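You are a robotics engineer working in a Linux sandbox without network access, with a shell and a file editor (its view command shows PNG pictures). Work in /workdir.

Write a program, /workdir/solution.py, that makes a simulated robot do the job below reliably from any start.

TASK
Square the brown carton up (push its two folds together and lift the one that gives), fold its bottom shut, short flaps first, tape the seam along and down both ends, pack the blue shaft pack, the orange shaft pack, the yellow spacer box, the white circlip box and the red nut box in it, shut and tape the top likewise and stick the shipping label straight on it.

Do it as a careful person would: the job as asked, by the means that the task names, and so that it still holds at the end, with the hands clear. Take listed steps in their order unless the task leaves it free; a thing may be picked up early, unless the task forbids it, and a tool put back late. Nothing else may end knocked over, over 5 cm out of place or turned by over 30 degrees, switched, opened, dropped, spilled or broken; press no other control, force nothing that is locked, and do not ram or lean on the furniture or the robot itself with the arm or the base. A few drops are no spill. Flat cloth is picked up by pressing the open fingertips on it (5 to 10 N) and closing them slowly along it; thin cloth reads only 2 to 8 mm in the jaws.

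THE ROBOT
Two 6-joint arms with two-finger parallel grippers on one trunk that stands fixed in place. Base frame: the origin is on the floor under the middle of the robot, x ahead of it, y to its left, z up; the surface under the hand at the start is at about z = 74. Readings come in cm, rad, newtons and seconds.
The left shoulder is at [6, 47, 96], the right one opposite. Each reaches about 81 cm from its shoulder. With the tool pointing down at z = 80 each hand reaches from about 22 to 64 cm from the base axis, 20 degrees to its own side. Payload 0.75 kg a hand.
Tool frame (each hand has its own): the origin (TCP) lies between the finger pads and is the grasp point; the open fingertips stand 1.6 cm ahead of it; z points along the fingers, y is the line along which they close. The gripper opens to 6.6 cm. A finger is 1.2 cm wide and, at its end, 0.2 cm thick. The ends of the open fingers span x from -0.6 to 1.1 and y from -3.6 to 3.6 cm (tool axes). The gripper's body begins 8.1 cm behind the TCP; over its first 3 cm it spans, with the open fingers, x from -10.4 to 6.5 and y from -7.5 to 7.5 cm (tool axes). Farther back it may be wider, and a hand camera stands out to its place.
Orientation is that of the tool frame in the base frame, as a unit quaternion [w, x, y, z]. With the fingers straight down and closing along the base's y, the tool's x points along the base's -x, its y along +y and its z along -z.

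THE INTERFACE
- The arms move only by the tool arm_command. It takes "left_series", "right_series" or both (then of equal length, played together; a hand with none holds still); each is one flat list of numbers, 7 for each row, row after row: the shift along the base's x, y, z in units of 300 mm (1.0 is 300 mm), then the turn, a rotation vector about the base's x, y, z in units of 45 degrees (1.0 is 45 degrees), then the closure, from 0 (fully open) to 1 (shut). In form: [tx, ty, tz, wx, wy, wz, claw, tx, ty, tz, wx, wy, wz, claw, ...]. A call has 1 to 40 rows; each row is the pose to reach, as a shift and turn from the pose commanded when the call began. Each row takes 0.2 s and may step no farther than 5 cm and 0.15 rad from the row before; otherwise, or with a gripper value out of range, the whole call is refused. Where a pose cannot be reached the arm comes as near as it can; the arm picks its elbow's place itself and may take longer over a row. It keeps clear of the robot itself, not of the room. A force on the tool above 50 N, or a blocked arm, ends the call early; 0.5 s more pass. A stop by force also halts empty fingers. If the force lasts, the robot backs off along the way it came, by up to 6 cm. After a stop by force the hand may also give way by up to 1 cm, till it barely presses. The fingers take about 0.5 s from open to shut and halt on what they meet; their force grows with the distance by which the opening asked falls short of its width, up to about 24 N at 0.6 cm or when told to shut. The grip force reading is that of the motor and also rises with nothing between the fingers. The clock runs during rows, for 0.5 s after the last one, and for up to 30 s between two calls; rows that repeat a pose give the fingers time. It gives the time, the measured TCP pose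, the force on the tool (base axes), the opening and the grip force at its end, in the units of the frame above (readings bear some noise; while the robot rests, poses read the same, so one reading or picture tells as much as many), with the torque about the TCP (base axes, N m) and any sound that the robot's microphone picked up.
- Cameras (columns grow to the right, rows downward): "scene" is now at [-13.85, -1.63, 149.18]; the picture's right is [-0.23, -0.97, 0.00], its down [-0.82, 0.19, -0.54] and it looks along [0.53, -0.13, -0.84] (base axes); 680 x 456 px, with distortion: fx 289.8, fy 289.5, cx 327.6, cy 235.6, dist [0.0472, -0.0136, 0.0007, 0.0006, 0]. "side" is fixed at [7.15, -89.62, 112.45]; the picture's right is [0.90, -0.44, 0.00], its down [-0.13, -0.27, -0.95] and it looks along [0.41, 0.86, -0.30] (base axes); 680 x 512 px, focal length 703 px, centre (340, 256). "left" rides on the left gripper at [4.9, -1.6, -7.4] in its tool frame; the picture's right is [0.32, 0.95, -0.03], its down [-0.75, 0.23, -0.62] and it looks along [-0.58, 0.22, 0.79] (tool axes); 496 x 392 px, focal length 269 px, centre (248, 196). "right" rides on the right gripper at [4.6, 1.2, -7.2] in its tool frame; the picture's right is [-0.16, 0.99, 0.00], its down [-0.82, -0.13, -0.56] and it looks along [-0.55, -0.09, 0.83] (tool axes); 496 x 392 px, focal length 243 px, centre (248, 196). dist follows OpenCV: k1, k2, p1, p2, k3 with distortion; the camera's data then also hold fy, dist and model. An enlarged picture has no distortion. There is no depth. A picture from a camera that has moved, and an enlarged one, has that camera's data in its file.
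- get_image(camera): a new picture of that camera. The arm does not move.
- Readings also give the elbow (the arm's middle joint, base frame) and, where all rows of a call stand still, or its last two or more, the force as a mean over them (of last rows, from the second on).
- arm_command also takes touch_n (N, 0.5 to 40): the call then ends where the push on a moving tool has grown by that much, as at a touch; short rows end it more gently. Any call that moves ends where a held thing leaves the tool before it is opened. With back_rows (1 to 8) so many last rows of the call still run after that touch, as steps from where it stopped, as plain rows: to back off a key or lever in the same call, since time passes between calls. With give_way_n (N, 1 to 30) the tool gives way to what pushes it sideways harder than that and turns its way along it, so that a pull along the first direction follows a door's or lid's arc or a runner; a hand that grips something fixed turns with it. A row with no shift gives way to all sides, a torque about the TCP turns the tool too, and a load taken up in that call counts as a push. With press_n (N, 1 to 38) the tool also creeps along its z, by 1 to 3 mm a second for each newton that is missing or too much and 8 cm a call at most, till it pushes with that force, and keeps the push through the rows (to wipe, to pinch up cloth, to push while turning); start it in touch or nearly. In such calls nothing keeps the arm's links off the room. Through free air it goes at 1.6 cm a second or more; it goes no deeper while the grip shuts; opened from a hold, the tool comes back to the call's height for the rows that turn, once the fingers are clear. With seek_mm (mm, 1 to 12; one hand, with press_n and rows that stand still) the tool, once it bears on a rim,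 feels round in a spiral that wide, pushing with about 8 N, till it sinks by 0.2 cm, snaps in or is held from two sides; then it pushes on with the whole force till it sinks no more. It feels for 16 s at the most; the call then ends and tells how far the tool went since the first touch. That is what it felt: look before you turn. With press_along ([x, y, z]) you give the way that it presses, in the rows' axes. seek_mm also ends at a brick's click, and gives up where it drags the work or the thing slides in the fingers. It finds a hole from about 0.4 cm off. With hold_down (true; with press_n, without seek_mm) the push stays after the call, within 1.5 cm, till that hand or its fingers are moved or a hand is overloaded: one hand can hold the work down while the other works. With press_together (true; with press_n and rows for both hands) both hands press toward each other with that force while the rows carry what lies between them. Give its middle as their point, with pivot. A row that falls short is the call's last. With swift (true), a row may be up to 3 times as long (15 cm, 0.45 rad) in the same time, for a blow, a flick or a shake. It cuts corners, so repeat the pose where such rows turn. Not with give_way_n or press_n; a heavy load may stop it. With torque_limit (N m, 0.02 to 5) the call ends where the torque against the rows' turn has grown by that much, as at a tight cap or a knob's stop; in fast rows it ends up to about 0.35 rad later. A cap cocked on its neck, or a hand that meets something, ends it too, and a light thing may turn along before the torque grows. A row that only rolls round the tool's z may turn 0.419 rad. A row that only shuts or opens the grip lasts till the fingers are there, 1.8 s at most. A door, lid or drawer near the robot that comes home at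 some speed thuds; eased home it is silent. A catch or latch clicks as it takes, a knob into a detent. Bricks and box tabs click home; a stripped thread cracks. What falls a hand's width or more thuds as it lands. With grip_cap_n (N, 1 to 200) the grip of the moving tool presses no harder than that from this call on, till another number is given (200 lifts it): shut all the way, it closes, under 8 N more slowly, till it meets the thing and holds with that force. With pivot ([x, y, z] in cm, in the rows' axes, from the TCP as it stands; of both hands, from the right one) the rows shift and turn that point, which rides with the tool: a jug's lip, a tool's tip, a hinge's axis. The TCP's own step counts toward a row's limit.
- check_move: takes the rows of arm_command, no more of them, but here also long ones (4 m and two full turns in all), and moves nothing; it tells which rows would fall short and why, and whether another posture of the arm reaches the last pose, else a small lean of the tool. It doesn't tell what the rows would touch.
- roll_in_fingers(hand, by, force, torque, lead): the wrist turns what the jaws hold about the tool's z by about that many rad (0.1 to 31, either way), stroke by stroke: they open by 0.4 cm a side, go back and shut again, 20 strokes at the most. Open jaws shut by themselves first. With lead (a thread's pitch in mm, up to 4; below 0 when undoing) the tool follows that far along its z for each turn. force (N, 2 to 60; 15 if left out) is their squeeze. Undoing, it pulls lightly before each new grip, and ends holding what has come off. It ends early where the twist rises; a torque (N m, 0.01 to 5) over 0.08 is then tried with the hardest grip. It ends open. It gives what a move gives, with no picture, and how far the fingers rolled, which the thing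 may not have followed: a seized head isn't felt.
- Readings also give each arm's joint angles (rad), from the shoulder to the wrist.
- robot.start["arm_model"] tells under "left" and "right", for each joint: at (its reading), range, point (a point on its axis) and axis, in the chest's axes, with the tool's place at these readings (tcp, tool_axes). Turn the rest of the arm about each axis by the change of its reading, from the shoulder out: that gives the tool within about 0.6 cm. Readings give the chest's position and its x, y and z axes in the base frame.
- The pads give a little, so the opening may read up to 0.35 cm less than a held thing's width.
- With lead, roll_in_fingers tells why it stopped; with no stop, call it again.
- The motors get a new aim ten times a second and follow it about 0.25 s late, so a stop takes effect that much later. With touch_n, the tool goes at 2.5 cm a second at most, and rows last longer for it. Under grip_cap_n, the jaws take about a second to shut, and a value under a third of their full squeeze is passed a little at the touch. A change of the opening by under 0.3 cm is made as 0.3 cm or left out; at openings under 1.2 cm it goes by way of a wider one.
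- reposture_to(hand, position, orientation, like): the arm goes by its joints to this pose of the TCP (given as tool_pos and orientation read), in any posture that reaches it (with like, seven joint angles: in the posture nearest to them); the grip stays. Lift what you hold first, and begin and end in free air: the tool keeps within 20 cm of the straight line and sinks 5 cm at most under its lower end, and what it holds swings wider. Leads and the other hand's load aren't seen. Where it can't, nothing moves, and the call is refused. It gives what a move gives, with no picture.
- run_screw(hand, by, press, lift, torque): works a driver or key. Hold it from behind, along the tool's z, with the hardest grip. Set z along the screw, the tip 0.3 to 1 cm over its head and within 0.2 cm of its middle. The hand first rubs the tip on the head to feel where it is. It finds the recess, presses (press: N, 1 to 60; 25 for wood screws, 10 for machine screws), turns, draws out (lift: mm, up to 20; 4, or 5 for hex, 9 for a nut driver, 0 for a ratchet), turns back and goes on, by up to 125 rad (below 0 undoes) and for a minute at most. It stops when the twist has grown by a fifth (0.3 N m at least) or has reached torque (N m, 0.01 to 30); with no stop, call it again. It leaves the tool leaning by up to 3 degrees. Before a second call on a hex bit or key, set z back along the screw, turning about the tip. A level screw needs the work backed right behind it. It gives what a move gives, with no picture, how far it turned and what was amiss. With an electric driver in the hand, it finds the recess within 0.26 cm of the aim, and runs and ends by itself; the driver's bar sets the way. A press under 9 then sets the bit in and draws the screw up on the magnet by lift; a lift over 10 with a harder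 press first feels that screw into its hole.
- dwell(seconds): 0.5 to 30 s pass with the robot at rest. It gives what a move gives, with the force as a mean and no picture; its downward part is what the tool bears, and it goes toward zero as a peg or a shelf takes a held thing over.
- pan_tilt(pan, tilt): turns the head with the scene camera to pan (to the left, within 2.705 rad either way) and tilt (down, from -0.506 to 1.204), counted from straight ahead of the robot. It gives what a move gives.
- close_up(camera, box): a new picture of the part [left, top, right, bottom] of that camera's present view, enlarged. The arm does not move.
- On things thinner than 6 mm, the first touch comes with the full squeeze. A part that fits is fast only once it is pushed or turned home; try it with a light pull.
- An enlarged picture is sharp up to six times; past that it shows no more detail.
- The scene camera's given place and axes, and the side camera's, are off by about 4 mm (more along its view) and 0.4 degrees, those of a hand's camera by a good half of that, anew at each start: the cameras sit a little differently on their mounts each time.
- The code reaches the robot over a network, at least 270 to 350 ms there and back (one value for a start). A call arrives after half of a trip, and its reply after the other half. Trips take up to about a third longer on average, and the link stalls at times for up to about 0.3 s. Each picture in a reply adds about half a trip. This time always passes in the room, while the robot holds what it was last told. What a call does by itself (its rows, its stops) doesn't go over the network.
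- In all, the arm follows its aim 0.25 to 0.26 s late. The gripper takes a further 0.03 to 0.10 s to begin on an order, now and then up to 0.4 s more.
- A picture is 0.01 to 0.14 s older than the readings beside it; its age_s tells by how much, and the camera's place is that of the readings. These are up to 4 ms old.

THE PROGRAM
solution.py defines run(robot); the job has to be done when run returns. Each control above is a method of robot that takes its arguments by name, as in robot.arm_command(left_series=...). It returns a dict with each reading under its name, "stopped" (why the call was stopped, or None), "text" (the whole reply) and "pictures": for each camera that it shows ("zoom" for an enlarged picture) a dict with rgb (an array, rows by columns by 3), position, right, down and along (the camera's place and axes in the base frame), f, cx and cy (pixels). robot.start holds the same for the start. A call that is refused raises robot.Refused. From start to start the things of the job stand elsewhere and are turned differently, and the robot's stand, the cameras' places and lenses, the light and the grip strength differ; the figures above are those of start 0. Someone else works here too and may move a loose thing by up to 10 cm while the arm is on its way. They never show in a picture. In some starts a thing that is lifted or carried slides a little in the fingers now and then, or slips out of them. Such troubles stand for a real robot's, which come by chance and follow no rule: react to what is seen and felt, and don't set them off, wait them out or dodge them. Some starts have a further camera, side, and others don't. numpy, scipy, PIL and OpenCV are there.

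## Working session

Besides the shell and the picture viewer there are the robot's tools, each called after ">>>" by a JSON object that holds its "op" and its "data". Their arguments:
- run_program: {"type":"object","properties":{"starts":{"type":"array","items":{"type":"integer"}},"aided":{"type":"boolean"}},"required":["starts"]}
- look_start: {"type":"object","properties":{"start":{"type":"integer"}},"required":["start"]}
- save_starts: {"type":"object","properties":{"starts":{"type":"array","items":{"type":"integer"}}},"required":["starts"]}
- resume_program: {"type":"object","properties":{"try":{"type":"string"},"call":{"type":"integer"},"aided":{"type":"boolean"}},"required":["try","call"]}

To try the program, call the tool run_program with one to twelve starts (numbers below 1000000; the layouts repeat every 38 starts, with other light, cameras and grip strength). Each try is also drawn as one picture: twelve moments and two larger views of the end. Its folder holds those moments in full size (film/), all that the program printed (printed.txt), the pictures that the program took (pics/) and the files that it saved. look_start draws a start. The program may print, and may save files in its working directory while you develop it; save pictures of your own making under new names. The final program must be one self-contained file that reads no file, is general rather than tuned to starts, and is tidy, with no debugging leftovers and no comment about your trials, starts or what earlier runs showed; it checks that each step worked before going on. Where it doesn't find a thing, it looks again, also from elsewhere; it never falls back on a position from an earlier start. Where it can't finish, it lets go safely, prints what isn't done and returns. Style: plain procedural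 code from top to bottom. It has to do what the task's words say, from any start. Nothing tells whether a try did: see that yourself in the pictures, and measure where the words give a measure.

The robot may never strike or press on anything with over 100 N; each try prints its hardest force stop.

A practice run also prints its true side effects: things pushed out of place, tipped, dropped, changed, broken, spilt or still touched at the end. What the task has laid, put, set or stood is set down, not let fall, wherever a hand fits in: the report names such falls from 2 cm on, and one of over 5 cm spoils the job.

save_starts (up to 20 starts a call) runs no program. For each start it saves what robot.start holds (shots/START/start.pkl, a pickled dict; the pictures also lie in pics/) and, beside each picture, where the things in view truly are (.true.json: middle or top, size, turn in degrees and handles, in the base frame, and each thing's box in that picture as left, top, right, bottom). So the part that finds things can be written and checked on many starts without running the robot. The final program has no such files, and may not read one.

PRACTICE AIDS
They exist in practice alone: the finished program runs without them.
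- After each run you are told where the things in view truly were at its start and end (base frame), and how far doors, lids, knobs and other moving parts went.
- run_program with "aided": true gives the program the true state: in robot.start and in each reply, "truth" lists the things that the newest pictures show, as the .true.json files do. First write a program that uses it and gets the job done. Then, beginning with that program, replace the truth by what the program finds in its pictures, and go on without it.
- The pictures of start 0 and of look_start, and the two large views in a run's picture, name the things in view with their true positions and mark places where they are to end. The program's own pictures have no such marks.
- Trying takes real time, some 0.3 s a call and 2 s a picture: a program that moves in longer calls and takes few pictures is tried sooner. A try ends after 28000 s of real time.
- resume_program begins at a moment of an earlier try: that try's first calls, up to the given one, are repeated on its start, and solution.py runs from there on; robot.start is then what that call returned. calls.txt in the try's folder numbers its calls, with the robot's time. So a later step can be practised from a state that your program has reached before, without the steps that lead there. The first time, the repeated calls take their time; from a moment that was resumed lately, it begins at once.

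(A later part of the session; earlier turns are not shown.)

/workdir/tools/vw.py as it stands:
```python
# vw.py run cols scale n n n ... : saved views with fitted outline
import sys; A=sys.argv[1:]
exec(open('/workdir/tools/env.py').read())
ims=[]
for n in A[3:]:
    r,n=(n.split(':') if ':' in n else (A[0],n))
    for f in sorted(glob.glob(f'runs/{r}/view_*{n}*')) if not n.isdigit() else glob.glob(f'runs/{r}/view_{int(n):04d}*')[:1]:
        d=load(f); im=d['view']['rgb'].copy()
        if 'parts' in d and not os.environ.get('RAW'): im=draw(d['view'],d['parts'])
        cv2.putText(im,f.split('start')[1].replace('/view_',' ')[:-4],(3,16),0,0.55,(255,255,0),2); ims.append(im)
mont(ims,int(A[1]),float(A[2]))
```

```bash
cd /workdir && cat prog/h_shut.py
```

```text
# ------------------------------------------------------------------ folding the flaps

def on_carton(tip, fingers, opening, hand="right"):
    """A pose that is given in the carton's own frame; for the left hand, turned by half a turn about the carton's middle."""
    middle, axes, _ = things[CARTON]
    axes = axes @ turn(Z, 180 * (hand == "left"))
    return middle + axes @ tip, axes @ fingers, opening


def with_both(pose, rows, **how):
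    """Moves both hands through pose(hand, *row) for each of the rows."""
    move(**how, **{hand: [pose(hand, *row) for row in rows] for hand in HANDS})


def slanted_routes(pose, slants, rows, hands=HANDS):
    """{hand: poses} through pose(hand, slant, *row), at the first of the slants with which that arm has room."""
    def route(hand, slant):
        return [pose(hand, slant, *row) for row in rows]

    return {hand: route(*most_room(hand, [(hand, slant) for slant in slants], route, AT_WORK, 0.3)[1]) for hand in hands}


def behind_short_flap(hand, slant, angle, back=0.0):
    """A pose with both fingertips on the outside of a short flap.

    While it is steep, the pads bear on it high up, so that the carton cannot slip sideways and fold flat between the hands.
    """
    tip = turn(Y, -angle) @ [np.interp(angle, [45, 90], [0.3, 0.7]), 0, np.interp(angle, [55, 90], [6.3, 5])]
    fingers = tool(lean(-X, np.interp(angle, [-20, 0, 22, 45], [slant, 73, 58, slant])), x=-Z)
    return on_carton([END + back, 0, HINGE_HEIGHTS[1]] + tip, fingers, 5.6, hand)


def inside_flap(hand, slant, outward, angle, up=0.0):
    """A pose with the fingertips on the inside of a flap that leans out by this angle."""
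    c, s = cos_sin(angle)
    return on_carton(outward * (CARTON_HALF - 0.9 + 6 * s) + (4.9 + 6 * c + up) * Z, tool(lean(-X, slant), x=X), 0, hand)


def astride_long_flap(hand, roll, opening, up, back=0.0, aside=3.2):
    """A pose with one finger outside a long flap and the other, whose place is given, over the short flap beside it."""
    fingers = turn(Y, 62) @ turn(Z, -roll) @ tool(-Z, x=X)
    return on_carton([END - 4.3 + back, -aside, HINGE_HEIGHTS[1] + up] + opening / 2 * fingers[:, 1], fingers, opening, hand)


def astride_seam(hand, slant, up, opening=5.0, aside=0.0):
    """A pose with a fingertip over each long flap: for the right hand near the middle, for the left one at its end."""
    return on_carton([4 if hand == "right" else 11, -aside, CARTON_HALF[2] + 0.3 + up], tool(lean(-X, slant), x=X), opening, hand)


def bend_flaps_outward(*ways):
    """Bends the short flaps (X) or the long ones (-Y) outward: opposite ones at once, so that the pushes balance."""
    rows = [(ways[0], -30, 5)] + [(way, angle) for way in ways for angle in (-25, 0, 20, 36, 37, 36, 10, -25)] + [(ways[-1], -25, 5)]
    along(come_to_carton(lambda: slanted_routes(inside_flap, (35, 43, 50, 58, 65), rows)), 1, None, step=0.9)


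def crease_short_flaps():
    """Folds both short flaps in at once. They spring back half way. A long flap that leans inward would block them."""
    if max(world["upper flaps"][::2]) > 3.5:
        bend_flaps_outward(-Y)
        see_standing(np.where([1, 0, 1, 0], -10, world["upper flaps"]))
    rows = [(-20, 2.5), (-20, 0.5)] + [(angle,) for angle in (0, 22, 45, 70, 90, 110, 80, 45)] + [(45, 6)]
    routes = come_to_carton(lambda: slanted_routes(behind_short_flap, (50, 44, 56, 38), rows))
    near, _, far, _ = world["upper flaps"]
    along(routes, 1, -3, step=0.8)
    blocked = max(map(held_up_by, HANDS)) > 2
    look("scene"); angles("shorts"); show("creased")  # dev
    along(routes, -3, None, step=1.2)
    world["upper flaps"] = (min(near, 3), 55, min(far, 3), 55)
    if blocked:
        raise Trouble("the short flaps do not fold in")


def drawing_over_route(hand):
    """Poses that take a hand astride its long flap: from above or, if that leans inward already, from the end."""
    angle = world["upper flaps"][2 * (hand == "left")]
    if angle > 15:
        rows = [(48, 6.6, up, back) for up, back in ((1.4, 8), (1.2, 4), (1.2, 0))]
    else:
        rows = [(20, 6.6, up, back, 4.6 - 0.11 * np.clip(angle, -25, 3)) for up, back in ((4.3, 7.5), (4.3, 2), (3.2, 0))]
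        rows += [(20, 6.6, -0.8), (35, 6.6, -0.3)]
    return [astride_long_flap(hand, *row) for row in rows + [(48, 6.6, 0), (62, 6.6, 0.2), (80, 6.6, 0.3)]]


def draw_long_flaps_over():
    """Each hand holds a short flap down with one finger, and draws a long flap over it with the other."""
    routes = come_to_carton(lambda: {hand: drawing_over_route(hand) for hand in HANDS})
    along(routes, 1, 4, step=1.2)
    exert(left=-26 * Z, right=-26 * Z)
    along(routes, 4, None, step=1, push={hand: things[CARTON][1] @ [0, -5 * SIDE[hand], -26] for hand in HANDS})
    show("rolled"); look("scene"); angles()  # dev
    for _ in range(3):
        with_both(astride_long_flap, [(80, opening, 0.3) for opening in (6.6, 4.6, 2.2)], step=0.3, hold=3, push=dict.fromkeys(HANDS, -26 * Z))
        show("closed")  # dev
        see_standing((70, 90, 70, 90), spread=3)
        if max(reading(hand, "width") for hand in HANDS) < 2.75:
            return
    raise Trouble("the long flaps do not come over the short ones")


def leave_long_flap(hand, opening):
    move(step=0.4, hold=1, push={hand: 0 * Z}, **{hand: [astride_long_flap(hand, 80, opening, 0.35)]})
    move(step=1, **{hand: [astride_long_flap(hand, 80, opening, up, back) for up, back in ((opening / 8.5, 0), (0.8, 4), (1.2, 8))]})


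def press_long_flaps_down():
    """The right hand takes both long flaps over from above, and presses them shut once the left hand is out."""
    leave_long_flap("right", 6.6)
    see_standing((40, 88, 68, 90), (30, 86, 65, 90))
    route = [astride_seam("right", 45, up, 6.6, aside) for up, aside in ((10, 3.5), (6, 3), (5.2, 0), (1.5, -0.2))]
    travel("right", route)
    move(step=0.8, right=route[1:])
    look("scene"); angles("astride"); show("astride", ["right"])  # dev
    leave_long_flap("left", 4.5)
    look("scene"); angles("fork out")  # dev
    move(step=0.5, right=[astride_seam("right", 45, 0.5, 6.6), astride_seam("right", 45, 0, 6.6)])
    exert(right=-12 * Z)
    show("held", ["right"])  # dev
    if held_up_by("right") > 1.2:
        raise Trouble("the flaps do not go down")
    see_shut()


def hold_shut():
    """The left hand's pads hold the long flaps and the carton down."""
    routes = come_to_carton(lambda: slanted_routes(astride_seam, (17, 19, 22, 26, 32), [(4,), (-0.1,)], ["left"]), see_shut)
    along(routes, 1, None, step=0.8)
    exert(left=-22 * Z)
    show("held", ["left"])  # dev


def fold_shut():
    """Folds the short flaps in and the long ones over them. The left hand stays and holds these down."""
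    if world["upper flaps"][2] > 72:
        return hold_shut()
    if max(world["upper flaps"][::2]) <= 15:
        crease_short_flaps()
    draw_long_flaps_over()
    ckpt()  # dev
    press_long_flaps_down()
    hold_shut()
    exert(right=0 * Z)
    move(right=[shifted("right", 5 * Z)])
    park("right")
    see_shut()
```

```bash
cd /workdir && ls runs/120_start62/pics | grep -E '^3[2-4][0-9].*png' | tr '\n' ' '; RAW=1 python3 tools/vw.py 120_start62 2 1 329 332 337 341 2>&1 | tail -3
```

```text
323_zoom.png 325_zoom.png 342_zoom.png 347_zoom.png 
```

```bash
cd /workdir && cat tools/vw.py; ls runs/120_start62/ | grep view | tr '\n' ' ' | cut -c1-1500; ls runs/120_start62/film
```

```text
# vw.py run cols scale n n n ... : saved views with fitted outline
import sys; A=sys.argv[1:]
exec(open('/workdir/tools/env.py').read())
ims=[]
for n in A[3:]:
    r,n=(n.split(':') if ':' in n else (A[0],n))
    for f in sorted(glob.glob(f'runs/{r}/view_*{n}*')) if not n.isdigit() else glob.glob(f'runs/{r}/view_{int(n):04d}*')[:1]:
        d=load(f); im=d['view']['rgb'].copy()
        if 'parts' in d and not os.environ.get('RAW'): im=draw(d['view'],d['parts'])
        cv2.putText(im,f.split('start')[1].replace('/view_',' ')[:-4],(3,16),0,0.55,(255,255,0),2); ims.append(im)
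mont(ims,int(A[1]),float(A[2]))
view_0010_spot_browncarton.pkl view_0011_spot_browncarton.pkl view_0012_spot_browncarton.pkl view_0013_spot_browncarton.pkl view_0019_spot_browncarton.pkl view_0020_spot_browncarton.pkl view_0021_spot_browncarton.pkl view_0022_spot_browncarton.pkl view_0024_spot_browncarton.pkl view_0026_spot_browncarton.pkl view_0028_spot_browncarton.pkl view_0030_spot_browncarton.pkl view_0032_spot_browncarton.pkl view_0034_spot_browncarton.pkl view_0036_spot_browncarton.pkl view_0038_spot_browncarton.pkl view_0046_spot_browncarton.pkl view_0047_spot_whitelabel.pkl view_0048_spot_redgun.pkl view_0049_spot_bluepack.pkl view_0050_spot_orangepack.pkl view_0051_spot_yellowbox.pkl view_0052_spot_redbox.pkl view_0053_spot_whitebox.pkl view_0058_tipsleft.pkl view_0062_tipsleft.pkl view_0066_tipsleft.pkl view_0070_tipsleft.pkl view_0074_tipsleft.pkl view_0078_tipsleft.pkl view_0082_tipsleft.pkl view_0086_tipsleft.pkl view_0090_tipsleft.pkl view_0094_tipsleft.pkl view_0098_tipsleft.pkl view_0102_tipsleft.pkl view_0107_tipsright.pkl view_0111_tipsright.pkl view_0115_tipsright.pkl view_0119_tipsright.pkl view_0123_tipsright.pkl view_0127_tipsright.pkl view_0131_tipsright.pkl view_0135_tipsright.pkl view_0139_tipsright.pkl view_0145_tipsright.pkl view_0149_tipsright.pkl view_0154_tipsright.pkl view_0156_spot_browncarton.pkl view_0163_spot_browncarton.pkl view_0164_spot_browncarton.pkl view_0165_spot_whitelabel.pkl view_0166_spot_redgun.pkl view_0167_spot_bluepack.pkl view_0168_spot_orangepack.pkl view_
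00_0s.png
01_46s.png
02_115s.png
03_193s.png
04_303s.png
05_488s.png
06_739s.png
07_839s.png
08_944s.png
09_1168s.png
10_1329s.png
11_1516s.png
```

View /workdir/v/a.png

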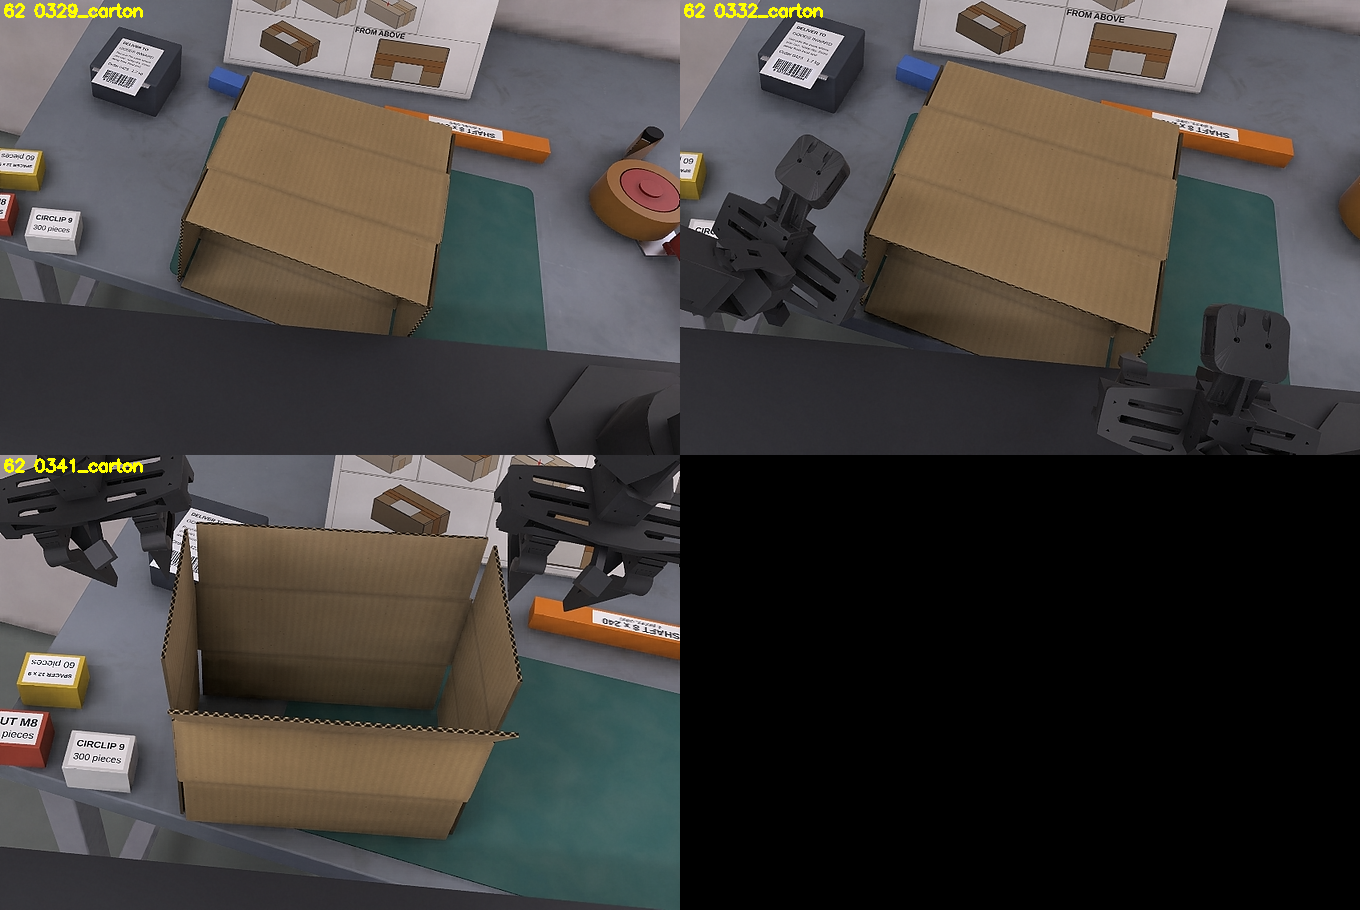

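```bash
cd /workdir && sed -n 160,226p runs/120_start62/log.txt | cut -c1-200; grep -h "carton fit" runs/1[12]*_start*/log.txt | grep "90\. *90\. *90\. *90\. *\]" | awk '{print $(NF-1)}' | sort -n | uniq -c | head -30
```

```text
391 carton fit [ 36.15 -17.58 -60.59  92.83  11.25  84.21  73.64  90.  ] 0.73 0.57
391  carton (28.90 -21.70 87.30) -60.00 90  {backB:72.5 backwall:87.8 frontB:-30.1 leftB:94.1 leftwall:92.2 rightB:87.9 rightwall:92.2}
395 astride carton (28.90 -21.70 87.30) -60.00 90  {backB:72.6 backwall:87.8 frontB:-30.1 leftB:94.1 leftwall:92.2 rightB:88.0 rightwall:92.2}
395 astride r p [ 38.26 -20.74  94.61] dp [-0.04  0.23  0.04] dR [ 0.3 -0.1 -0. ] F [3.8 0.4 5.3] w 6.6
398 fork out carton (28.40 -21.20 87.30) -62.00 90  {backB:67.4 backwall:87.7 frontB:-30.1 leftwall:92.3 rightB:87.4 rightwall:92.3}
400 held r p [ 38.14 -20.75  93.13] dp [0.02 0.32 0.06] dR [ 1.1 -0.8  0.5] F [ 2.1  1.7 15.2] w 6.6
401 carton fit [ 35.81 -17.39 -61.97  91.75  90.    90.    90.    90.  ] 0.71 0.60
401  carton (28.40 -21.20 87.30) -62.00 90  {backwall:87.7 frontB:-30.1 leftwall:92.3 rightwall:92.3}
404 carton fit [ 35.83 -17.38 -62.09  91.7   90.    90.    90.    90.  ] 0.79 0.57
404  carton (28.40 -21.20 87.30) -62.00 90  {backwall:87.7 frontB:-30.1 leftwall:92.3 rightwall:92.3}
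406 held l p [30.36 -7.64 92.85] dp [-0.28  0.04 -0.12] dR [ 0.2 -0.2 -0.5] F [-2.4  5.1 13.7] w 5.12
410 carton fit [ 35.87 -17.34 -62.01  91.98  90.    90.    90.    90.  ] 0.88 0.65
410  carton (28.50 -21.10 87.30) -62.00 90  {backwall:87.7 frontB:-30.1 leftwall:92.3}
411 spotted red tape gun scene 0.98 0.98 [ 41.94 -65.04  77.07] 12.80
411 roomiest gun 1.83 (38 0)
413 spotted red tape gun right 0.96 0.96 [ 41.71 -64.88  77.07] 13.50 err [-0.37  0.08 -0.07] 0.50
415 spotted red tape gun right 1.00 0.78 [ 41.74 -64.92  77.07] 13.20 err [-0.35  0.04 -0.07] 0.20
417 grip red tape gun r p [ 38.97 -67.53  75.56] dp [-0.04 -0.15 -0.1 ] dR [-0.1  0.1 -0.1] F [-4.8  6.   6.1] w 2.17
418 trial r p [ 38.75 -67.4   77.45] dp [-0.26 -0.01 -0.21] dR [ 0.2  0.4 -0.1] F [  4.2  -4.6 -10.7] w 2.17
419 lifted r p [ 38.89 -67.51  85.52] dp [-0.12 -0.12 -0.15] dR [-0.2  0.2  0.1] F [ -0.7   2.  -11.8] w 2.17
422 in hand red tape gun [-0.02 -0.08  0.01 -0.58 -0.12 -0.03] 0.96 0.76 (off [ 0.17 -0.08  0.35])
424 in hand red tape gun [ 0.09  0.05 -0.04  0.11 -0.35 -1.08] 0.94 0.71 (off [ 0.16 -0.17  0.3 ])
425 seen true [17.91  0.14  0.02] model [17.55 -0.2   0.57] sent [17.33 -0.06  1.03] w 2.17 carton [ 0.26 -0.08  0.07] 0 
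426 carton fit [ 35.85 -17.34 -61.99  91.91  90.    90.    90.    90.  ] 0.86 0.63
426  carton (28.60 -21.10 87.30) -62.00 90  {backwall:87.8 frontB:-30.0 leftwall:92.2}
429 on 0.45 true [14.67  0.06 -0.13] model [14.7  -0.17 -0.13] sent [15.15 -0.    0.01] w 2.17 carton [ 0.23 -0.15  0.07] 0 
431 on 0.07 true [14.52  0.18  0.19] model [14.7  -0.09 -0.06] sent [14.77 -0.    0.42] w 2.17 carton [ 0.23 -0.15  0.17] 0 
433 on 0.06 true [14.52  0.08  2.64] model [14.7  -0.22  2.45] sent [14.76 -0.    2.94] w 2.19 carton [ 0.14 -0.11  0.17] 0 
435 rolled true [14.11 -0.04  5.58] model [14.32 -0.34  5.45] sent [14.7 -0.   5.4] w 2.19 carton [ 0.14 -0.11  0.17] 0 
437 in hand red tape gun [ 0.33  0.12 -0.1   0.17  0.45 -1.1 ] 0.98 0.79 (off [0.22 0.11 0.24])
438 seen true [11.99  0.29  7.52] model [11.94  0.09  7.24] sent [11.91  0.25  7.3 ] w 2.19 carton [ 0.23 -0.15  0.07] 0 
441 on 0.24 true [12.37  0.1   6.2 ] model [11.85 -0.18  6.15] sent [11.64  0.    6.4 ] w 2.19 carton [ 0.23 -0.15  0.07] 0 
443 rolled true [0.7  0.02 6.07] model [ 0.28 -0.15  6.18] sent [0.   0.   6.15] w 2.17 carton [ 0.23 -0.15  0.07] 0 
450 in hand red tape gun [ 0.07  0.08 -0.07 -0.12  0.12  1.11] 0.99 0.79 (off [0.4  0.23 0.03])
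451 seen true [0.83 0.04 7.63] model [0.91 0.01 7.24] sent [0.9  0.1  6.99] w 2.17 carton [ 0.23 -0.15  0.07] 0 
452 carton fit [ 35.79 -17.35 -62.01  91.6   90.    90.    90.    90.  ] 0.82 0.79
452  carton (28.50 -21.10 87.30) -62.00 90  {backwall:87.9 leftwall:92.1}
455 on 0.25 true [ 0.8  -0.49  6.2 ] model [ 0.63 -0.36  6.15] sent [ 0.18 -0.    6.41] w 2.17 carton [ 0.25 -0.1   0.07] 0 
457 on 0.11 true [-7.38  0.15  6.09] model [-7.7   0.24  6.15] sent [-7.99  0.    6.26] w 2.17 carton [ 0.25 -0.1   0.07] 0 
459 rolled true [-12.72   0.11   6.1 ] model [-12.88   0.22   6.06] sent [-13.3   -0.     6.15] w 2.17 carton [ 0.25 -0.1   0.07] 0 
461 in hand red tape gun [-0.15 -0.1   0.54  1.34  0.69  0.48] 1.00 0.42 (off [-0.18  0.12  0.24])
462 seen true [-15.82  -0.18   4.21] model [-15.99  -0.41   4.35] sent [-15.86  -0.25   4.69] w 2.17 carton [ 0.25 -0.1   0.07] 0 
465 on -0.16 true [-15.09   0.06   3.57] model [-14.7   -0.12   4.17] sent [-14.54  -0.     4.56] w 2.19 carton [ 0.25 -0.1   0.07] 0 
467 on 0.16 true [-14.9    0.05   0.99] model [-14.7   -0.2    1.55] sent [-14.86  -0.     2.03] w 2.19 carton [ 0.25 -0.1   0.07] 0 
469 rolled true [-14.92   0.02  -0.98] model [-14.64  -0.14  -0.37] sent [-14.7  -0.    0. ] w 2.19 carton [ 0.25 -0.1   0.07] 0 
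472 in hand red tape gun [-0.07  0.   -0.11  0.22  0.24 -2.54] 0.99 0.15 (off [-0.26  0.08  0.2 ])
473 seen true [-20.81  -0.06  -0.03] model [-20.06  -0.23   0.5 ] sent [-20.  -0.   1.] w 2.21 carton [ 0.25 -0.1   0.07] 0 
486 carton fit [ 35.09 -17.69 -60.68  91.72  68.48  91.13  91.96  90.  ] 0.75 0.71
486  carton (28.00 -21.40 87.30) -61.00 90  {frontB:-30.0 rightB:85.5 rightwall:92.1}
487 tape [ 0.93  0.91  0.83  0.8   0.7  -0.72 -0.35  0.1   0.79  0.65  0.75]
488 carton fit [ 35.44 -17.59 -61.65  91.24  33.3   85.99  34.    86.  ] 0.58 0.56
488  carton (28.00 -21.40 87.30) -61.00 90  {frontB:-30.0 rightB:85.5 rightwall:92.1}
489 carton fit [ 35.47 -17.59 -61.55  91.16  32.42  85.98  34.    86.  ] 0.59 0.56
489  carton (28.00 -21.40 87.30) -61.00 90  {frontB:-30.0 rightB:85.5 rightwall:92.1}
490 carton fit [ 35.44 -17.6  -61.84  91.38  31.92  85.97  34.    86.  ] 0.60 0.58
490  carton (28.00 -21.40 87.30) -61.00 90  {frontB:-30.0 rightB:85.5 rightwall:92.1}
490 roomiest left 2.76 (-180 -17)
490 roomiest right 1.51 (-180 -17)
493 carton fit [ 35.44 -17.59 -61.84  91.39  28.14  85.1    8.93  86.  ] 0.57 0.51
493  carton (28.00 -21.40 87.30) -61.00 90  {backB:51.5 frontB:-30.0 leftwall:92.1 rightB:85.5 rightwall:92.1}
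494 carton fit [ 35.51 -17.6  -61.7   91.12  23.96  84.98   9.12  86.  ] 0.59 0.52
494  carton (28.00 -21.40 87.30) -61.00 90  {backB:51.5 frontB:-30.0 leftwall:92.1 rightB:85.5 rightwall:92.1}
495 carton fit [ 35.47 -17.57 -61.61  91.42  24.3   85.03  -3.9   86.  ] 0.56 0.50
495  carton (28.00 -21.40 87.30) -61.00 90  {backB:51.5 frontB:-30.0 leftwall:92.1 rightB:85.5 rightwall:92.1}
495 TROUBLE the carton is not as expected (seal:2108 carry_by_ends:2152 come_to_carton:1487 see_standing:1468 fit_carton:1234)
495 CKPT trouble t 1102.80 cpu 106.35
508 carton fit [ 35.1  -17.69 -60.71  91.75  69.56  92.06  93.58  90.  ] 0.76 0.72
      2 0.69
      1 0.70
      1 0.71
      1 0.79
      1 0.80
      3 0.81
      6 0.82
      1 0.83
      3 0.84
      5 0.85
      4 0.86
      7 0.87
      4 0.88
     17 0.89
     29 0.90
     31 0.91
     47 0.92
     42 0.93
     38 0.94
     33 0.95
     22 0.96
     31 0.97
     29 0.98
     47 0.99
    156 1.00
```

```bash
cd /workdir && python3 tools/vw.py 120_start62 3 0.66 366 377 386 391 395 404 2>&1 | tail -3; ls runs/120_start62/ | grep -E "view_0(3[6-9]|40)" | tr '\n' ' '; cat prog/c_outline.py
```

```text
view_0366_carton.pkl view_0367_carton.pkl view_0370_carton.pkl view_0377_carton.pkl view_0386_carton.pkl view_0387_carton.pkl view_0388_carton.pkl view_0391_carton.pkl view_0401_carton.pkl view_0404_carton.pkl # ------------------------------------------------------------------ outlines in pictures

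# Hue range and the ranges of saturation to try, both of log(red / green) and log(green / blue).
COLOURS = {"brown": (25, 80, [(0.17, 1.2), (0.2, 0.68)]), "blue": (190, 260, [(0.25, 2), (0.38, 2)]),
           "orange": (22, 60, [(0.45, 2), (0.62, 2)]), "yellow": (62, 100, [(0.4, 2), (0.62, 2)]),
           "red": (-25, 27, [(0.3, 2), (0.45, 2)]), "green": (130, 202, [(0.16, 2), (0.24, 2)])}


def colour_logs(view, blur=0.8):
    """Logarithms of the colours, with the camera's colour cast taken out."""
    logs = np.log(cv2.GaussianBlur(view["rgb"].astype(np.float32), (0, 0), blur) + 8)
    if view["camera"] not in world["casts"]:
        pale = logs[(np.ptp(logs, axis=2) < 0.3) & (logs.max(2) < 5.5)]
        pale = pale[pale.mean(1) > np.percentile(pale.mean(1), 95) - 0.8]
        world["casts"][view["camera"]] = np.median(pale - pale.mean(1, keepdims=True), 0)
    return logs - world["casts"][view["camera"]]


def colour_masks(view, colour):
    """Several masks, from generous to strict, of what has this colour."""
    logs = colour_logs(view)
    warm, yellow = logs[..., 0] - logs[..., 1], logs[..., 1] - logs[..., 2]
    hue, saturation, light = (np.degrees(np.arctan2(yellow, warm)) + 60) % 360 - 60, np.hypot(warm, yellow), logs.mean(2)
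    if colour == "white":
        brightest = np.percentile(light, 99.7)
        masks = [(saturation < 0.25) & (light > brightest - less) for less in (0.62, 0.5, 0.4, 0.31, 0.23, 0.16, 0.1)]
    else:
        low, high, ranges = COLOURS[colour]
        masks = [(hue > low) & (hue < high) & (saturation > least) & (saturation < most) for least, most in ranges]
    if colour == "orange" and masks[1].any():   # in bright light it is as pale as the carton, but redder
        masks.append(masks[0] & (logs[..., 0] > np.percentile(logs[masks[1], 0], 70) - 0.12))
    return [cv2.medianBlur(mask.astype(np.uint8), 3) for mask in masks]


def pixels_per_cm(view, point):
    return view["focal"][0] / project(view, np.asarray(point))[1]


def point_at(view, pixel, height):
    """Where the line of sight through a pixel of an undistorted picture comes to this height."""
    place, axes = camera_pose(view)
    ray = axes @ np.append((pixel - view["centre"]) / view["focal"], 1)
    return place + ray * (height - place[2]) / min(ray[2], -1e-3)


def silhouette(view, parts):
    """Mask of a shape that is given as a list of convex parts, each by its corners."""
    mask = np.zeros(view["rgb"].shape[:2], np.uint8)
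    for part in parts:
        cv2.fillConvexPoly(mask, cv2.convexHull(np.int32(16 * project(view, part)[0].clip(-9999, 9999))), 1, shift=4)
    return mask


def hidden_part(view, screens=()):
    """Mask of the picture's rim and of what the robot and the given convex parts may cover."""
    platform = [np.array([[x, y, 83.5] for x in (8, 18) for y in (-62, 62)])] * (view["camera"] == "scene")
    hidden = cv2.dilate(silhouette(view, [*screens, *platform]), np.ones((9, 9), np.uint8))
    cv2.rectangle(hidden, (0, 0), hidden.shape[::-1], 1, 6)
    for hand in HANDS:
        middles, radii = arm_balls(hand, view["joints"][hand][None], view["openings"][hand], loaded=False)
        upper_arm = np.linspace(shoulder(hand), arm_points(hand, view["joints"][hand])[3], 6)
        pixels, depths = project(view, np.vstack([middles[0], upper_arm]))
        for pixel, depth, radius in zip(pixels, depths, 1.15 * np.r_[radii, [5] * 6] + 0.4):
            if depth > 1.3 * radius:
                cv2.circle(hidden, np.int32(pixel).tolist(), int(radius * view["focal"][0] / depth), 1, -1)
    return hidden > 0


def outline_gaps(view, pose, parts, pixels):
    """How many pixels outside a shape's outline each of the pixels lies."""
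    gaps = []
    for part in parts:
        corners = project(view, part, pose)[0]
        corners = corners[cv2.convexHull(corners.astype(np.float32), returnPoints=False)[:, 0]]
        normals = unit((np.roll(corners, -1, 0) - corners) @ [[0, -1], [1, 0]] + 1e-12)
        gaps.append((pixels @ normals.T - (corners * normals).sum(1)).max(1))
    return np.min(gaps, 0)


def edge_pixels(mask, hidden):
    """The visible pixels on a mask's outer edges, and their outward directions."""
    contours = cv2.findContours(mask, cv2.RETR_EXTERNAL, cv2.CHAIN_APPROX_NONE)[0]
    contours = [contour for contour in contours if len(contour) > 20]
    filled = cv2.GaussianBlur(cv2.drawContours(np.zeros(mask.shape, np.float32), contours, -1, 1, -1), (0, 0), 1.5)
    pixels = np.vstack([np.zeros((0, 2), int)] + [contour[:, 0] for contour in contours])
    columns, rows = pixels[~hidden[pixels[:, 1], pixels[:, 0]]].T
    outward = unit(1e-9 - np.stack(np.gradient(filled)[::-1], -1)[rows, columns])
    return np.column_stack([columns, rows]) + outward / 2, outward


def fit_outline(view, edges, hidden, shape, guesses, spread, tolerance=0.17):
    """Fits shape(numbers) to edges, from the best of the guesses on, which hold to about spread.

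    Gives the numbers, the share of the shape's visible outline that the edges confirm, and that share of its whole outline.
    """
    pose, middle = camera_pose(view), np.vstack(shape(guesses[0])).mean(0)
    scale = pixels_per_cm(view, middle)
    pixels, outward = (part[::max(1, int(0.2 * scale))] for part in edges)

    def matching(numbers, reach):
        gaps, beyond = outline_gaps(view, pose, shape(numbers), np.vstack([pixels, pixels + outward])).reshape(2, -1)
        return pixels[(np.abs(gaps) < reach * scale + 1) & (beyond - gaps > 0.8)]

    def misfit(steps, near, reach):
        gaps = outline_gaps(view, pose, shape(guess + steps * spread), near) / (0.3 * reach * scale)
        return np.r_[np.sign(gaps) * np.sqrt(np.log1p(gaps ** 2)), steps]

    guess = np.array(max(guesses, key=lambda numbers: len(matching(numbers, 1.5))), float)
    steps = np.zeros(len(guess))
    for reach in (3.0, 1.0, 0.4):
        steps = least_squares(misfit, steps, args=(matching(guess + steps * spread, reach), reach), max_nfev=12, ftol=1e-3).x
    numbers = guess + steps * spread
    own = silhouette(view, shape(numbers))
    whole, visible = (edge_pixels(own, part)[0] for part in (np.zeros_like(hidden), hidden))
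    confirmed = (cKDTree(edges[0]).query(visible)[0] < tolerance * scale + 1).sum()
    return numbers, confirmed / (len(visible) + 1), confirmed / (len(whole) + 1)


def best_fit(view, colour, hidden, shape, guesses, spread, tolerance=0.17):
    """The best fit of a shape to any of a colour's masks."""
    return max((fit_outline(view, edge_pixels(mask, hidden), hidden, shape, guesses, np.array(spread), tolerance)
                for mask in colour_masks(view, colour)), key=lambda fit: fit[1] * fit[2])
```

```bash
cd /workdir && grep -A1 "carton fit.*90\. *90\. *90\. *90\. *\] 0\.\(6\|7\|8[0-2]\)" runs/1[012]*_start*/log.txt | cut -c6-200 | grep -v '^$' | head -70; echo; grep -B2 -h " astride carton" runs/1[12]*_start*/log.txt | grep "carton fit" | sed 's/\[/ /' | awk '{printf "%d ", $8}'
```

```text
109_start44/log.txt:267 carton fit [ 36.85 -15.97 -53.83  89.19  90.    90.    90.    90.  ] 0.81 0.57
109_start44/log.txt-267  carton (30.00 -20.90 87.30) -54.00 90  {backT:2.5}
110_start32/log.txt:675 carton fit [ 37.3  -16.29 -52.52  88.07  90.    90.    90.    90.  ] 0.82 0.65
110_start32/log.txt-675  carton (43.70 -11.90 79.00) -53.00 90  {backwall:88.1 leftwall:91.9}
110_start44/log.txt:268 carton fit [ 36.84 -16.37 -53.62  89.29  90.    90.    90.    90.  ] 0.81 0.60
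110_start44/log.txt-268  carton (30.00 -21.30 87.30) -54.00 90  {backT:1.8}
111_start70/log.txt:770 carton fit [ 37.69 -16.9  -52.26  89.25  90.    90.    90.    90.  ] 0.82 0.67
111_start70/log.txt-770  carton (43.70 -12.30 79.00) -52.00 90  {}
117_start40/log.txt:298 carton fit [ 37.03 -16.45 -54.56  91.51  90.    90.    90.    90.  ] 0.82 0.59
117_start40/log.txt-298  carton (30.30 -21.00 86.50) -54.00 90  {backT:1.9 backwall:88.2 leftwall:91.8}
120_start62/log.txt:401 carton fit [ 35.81 -17.39 -61.97  91.75  90.    90.    90.    90.  ] 0.71 0.60
120_start62/log.txt-401  carton (28.40 -21.20 87.30) -62.00 90  {backwall:87.7 frontB:-30.1 leftwall:92.3 rightwall:92.3}
120_start62/log.txt:404 carton fit [ 35.83 -17.38 -62.09  91.7   90.    90.    90.    90.  ] 0.79 0.57
120_start62/log.txt-404  carton (28.40 -21.20 87.30) -62.00 90  {backwall:87.7 frontB:-30.1 leftwall:92.3 rightwall:92.3}
120_start62/log.txt:452 carton fit [ 35.79 -17.35 -62.01  91.6   90.    90.    90.    90.  ] 0.82 0.79
120_start62/log.txt-452  carton (28.50 -21.10 87.30) -62.00 90  {backwall:87.9 leftwall:92.1}
120_start70/log.txt:251 carton fit [ 37.21 -17.45 -52.32  90.5   90.    90.    90.    90.  ] 0.69 0.54
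120_start70/log.txt-251  carton (30.30 -22.70 86.90) -53.00 90  {}
120_start70/log.txt:252 carton fit [ 37.24 -17.43 -52.45  90.55  90.    90.    90.    90.  ] 0.70 0.55
120_start70/log.txt-252  carton (30.30 -22.70 86.90) -53.00 90  {}
120_start70/log.txt:253 carton fit [ 37.22 -17.44 -52.33  90.48  90.    90.    90.    90.  ] 0.69 0.54
120_start70/log.txt-253  carton (30.30 -22.70 86.90) -53.00 90  {}
120_start70/log.txt:256 carton fit [ 37.75 -17.35 -54.21  89.5   90.    90.    90.    90.  ] 0.80 0.60
120_start70/log.txt-256  carton (30.30 -22.70 86.90) -53.00 90  {}
120_start70/log.txt:258 carton fit [ 37.82 -17.33 -54.    89.42  90.    90.    90.    90.  ] 0.81 0.60
120_start70/log.txt-258  carton (30.30 -22.70 86.90) -53.00 90  {}
120_start70/log.txt:279 carton fit [ 37.66 -17.11 -53.52  91.14  90.    90.    90.    90.  ] 0.82 0.64
120_start70/log.txt-279  carton (30.30 -22.60 86.90) -53.00 90  {backT:5.9}
120_start70/log.txt:305 carton fit [ 37.41 -17.3  -51.99  90.08  90.    90.    90.    90.  ] 0.81 0.78
120_start70/log.txt-305  carton (30.50 -22.60 86.90) -53.00 90  {backT:5.8}
120_start70/log.txt:680 carton fit [ 37.61 -17.05 -52.17  89.61  90.    90.    90.    90.  ] 0.82 0.67
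120_start70/log.txt-680  carton (43.60 -12.40 79.00) -52.00 90  {}

38 37 39 39 39 42 37 38 40 36 39 38 39 37 38 37 38 40 40 38 38 34 40 39 38 37 40 38 37 40 40 40 39 40 36 39 38 39 38 39 36 38 38 39 37 37 39 38 35 39 36 40 39 37 37 39 39 37 36 39 40 37 36 39 36 39 36 39 37 37 38 38 35 38 39 38 36 11 9 39 36 37 36 37 38 41 38 
```

```bash
cd /workdir && python3 tools/vw.py 120_start70 2 1 251 256 305 120_start62:391 2>&1 | tail -3; grep -n "table\|calib" runs/120_start70/log.txt | head -8 | cut -c1-250
```

```text
1:122 calibration {left:(44 0.22 0) right:(48 0.33 2)} [ 0.9 -0.8  0.5 -1.2  0.2  1.3  0.5 -0.5 -0.4  0.6  0.7 -0.4 -0.1  0.1  0.7 -0.2 -0.5  0.7  0.3  0.1  0.5 -0.2 -0.8  0.3  0.9  0.  -0.3  0.5]
6:131 table 73.47 by size 74.02
```

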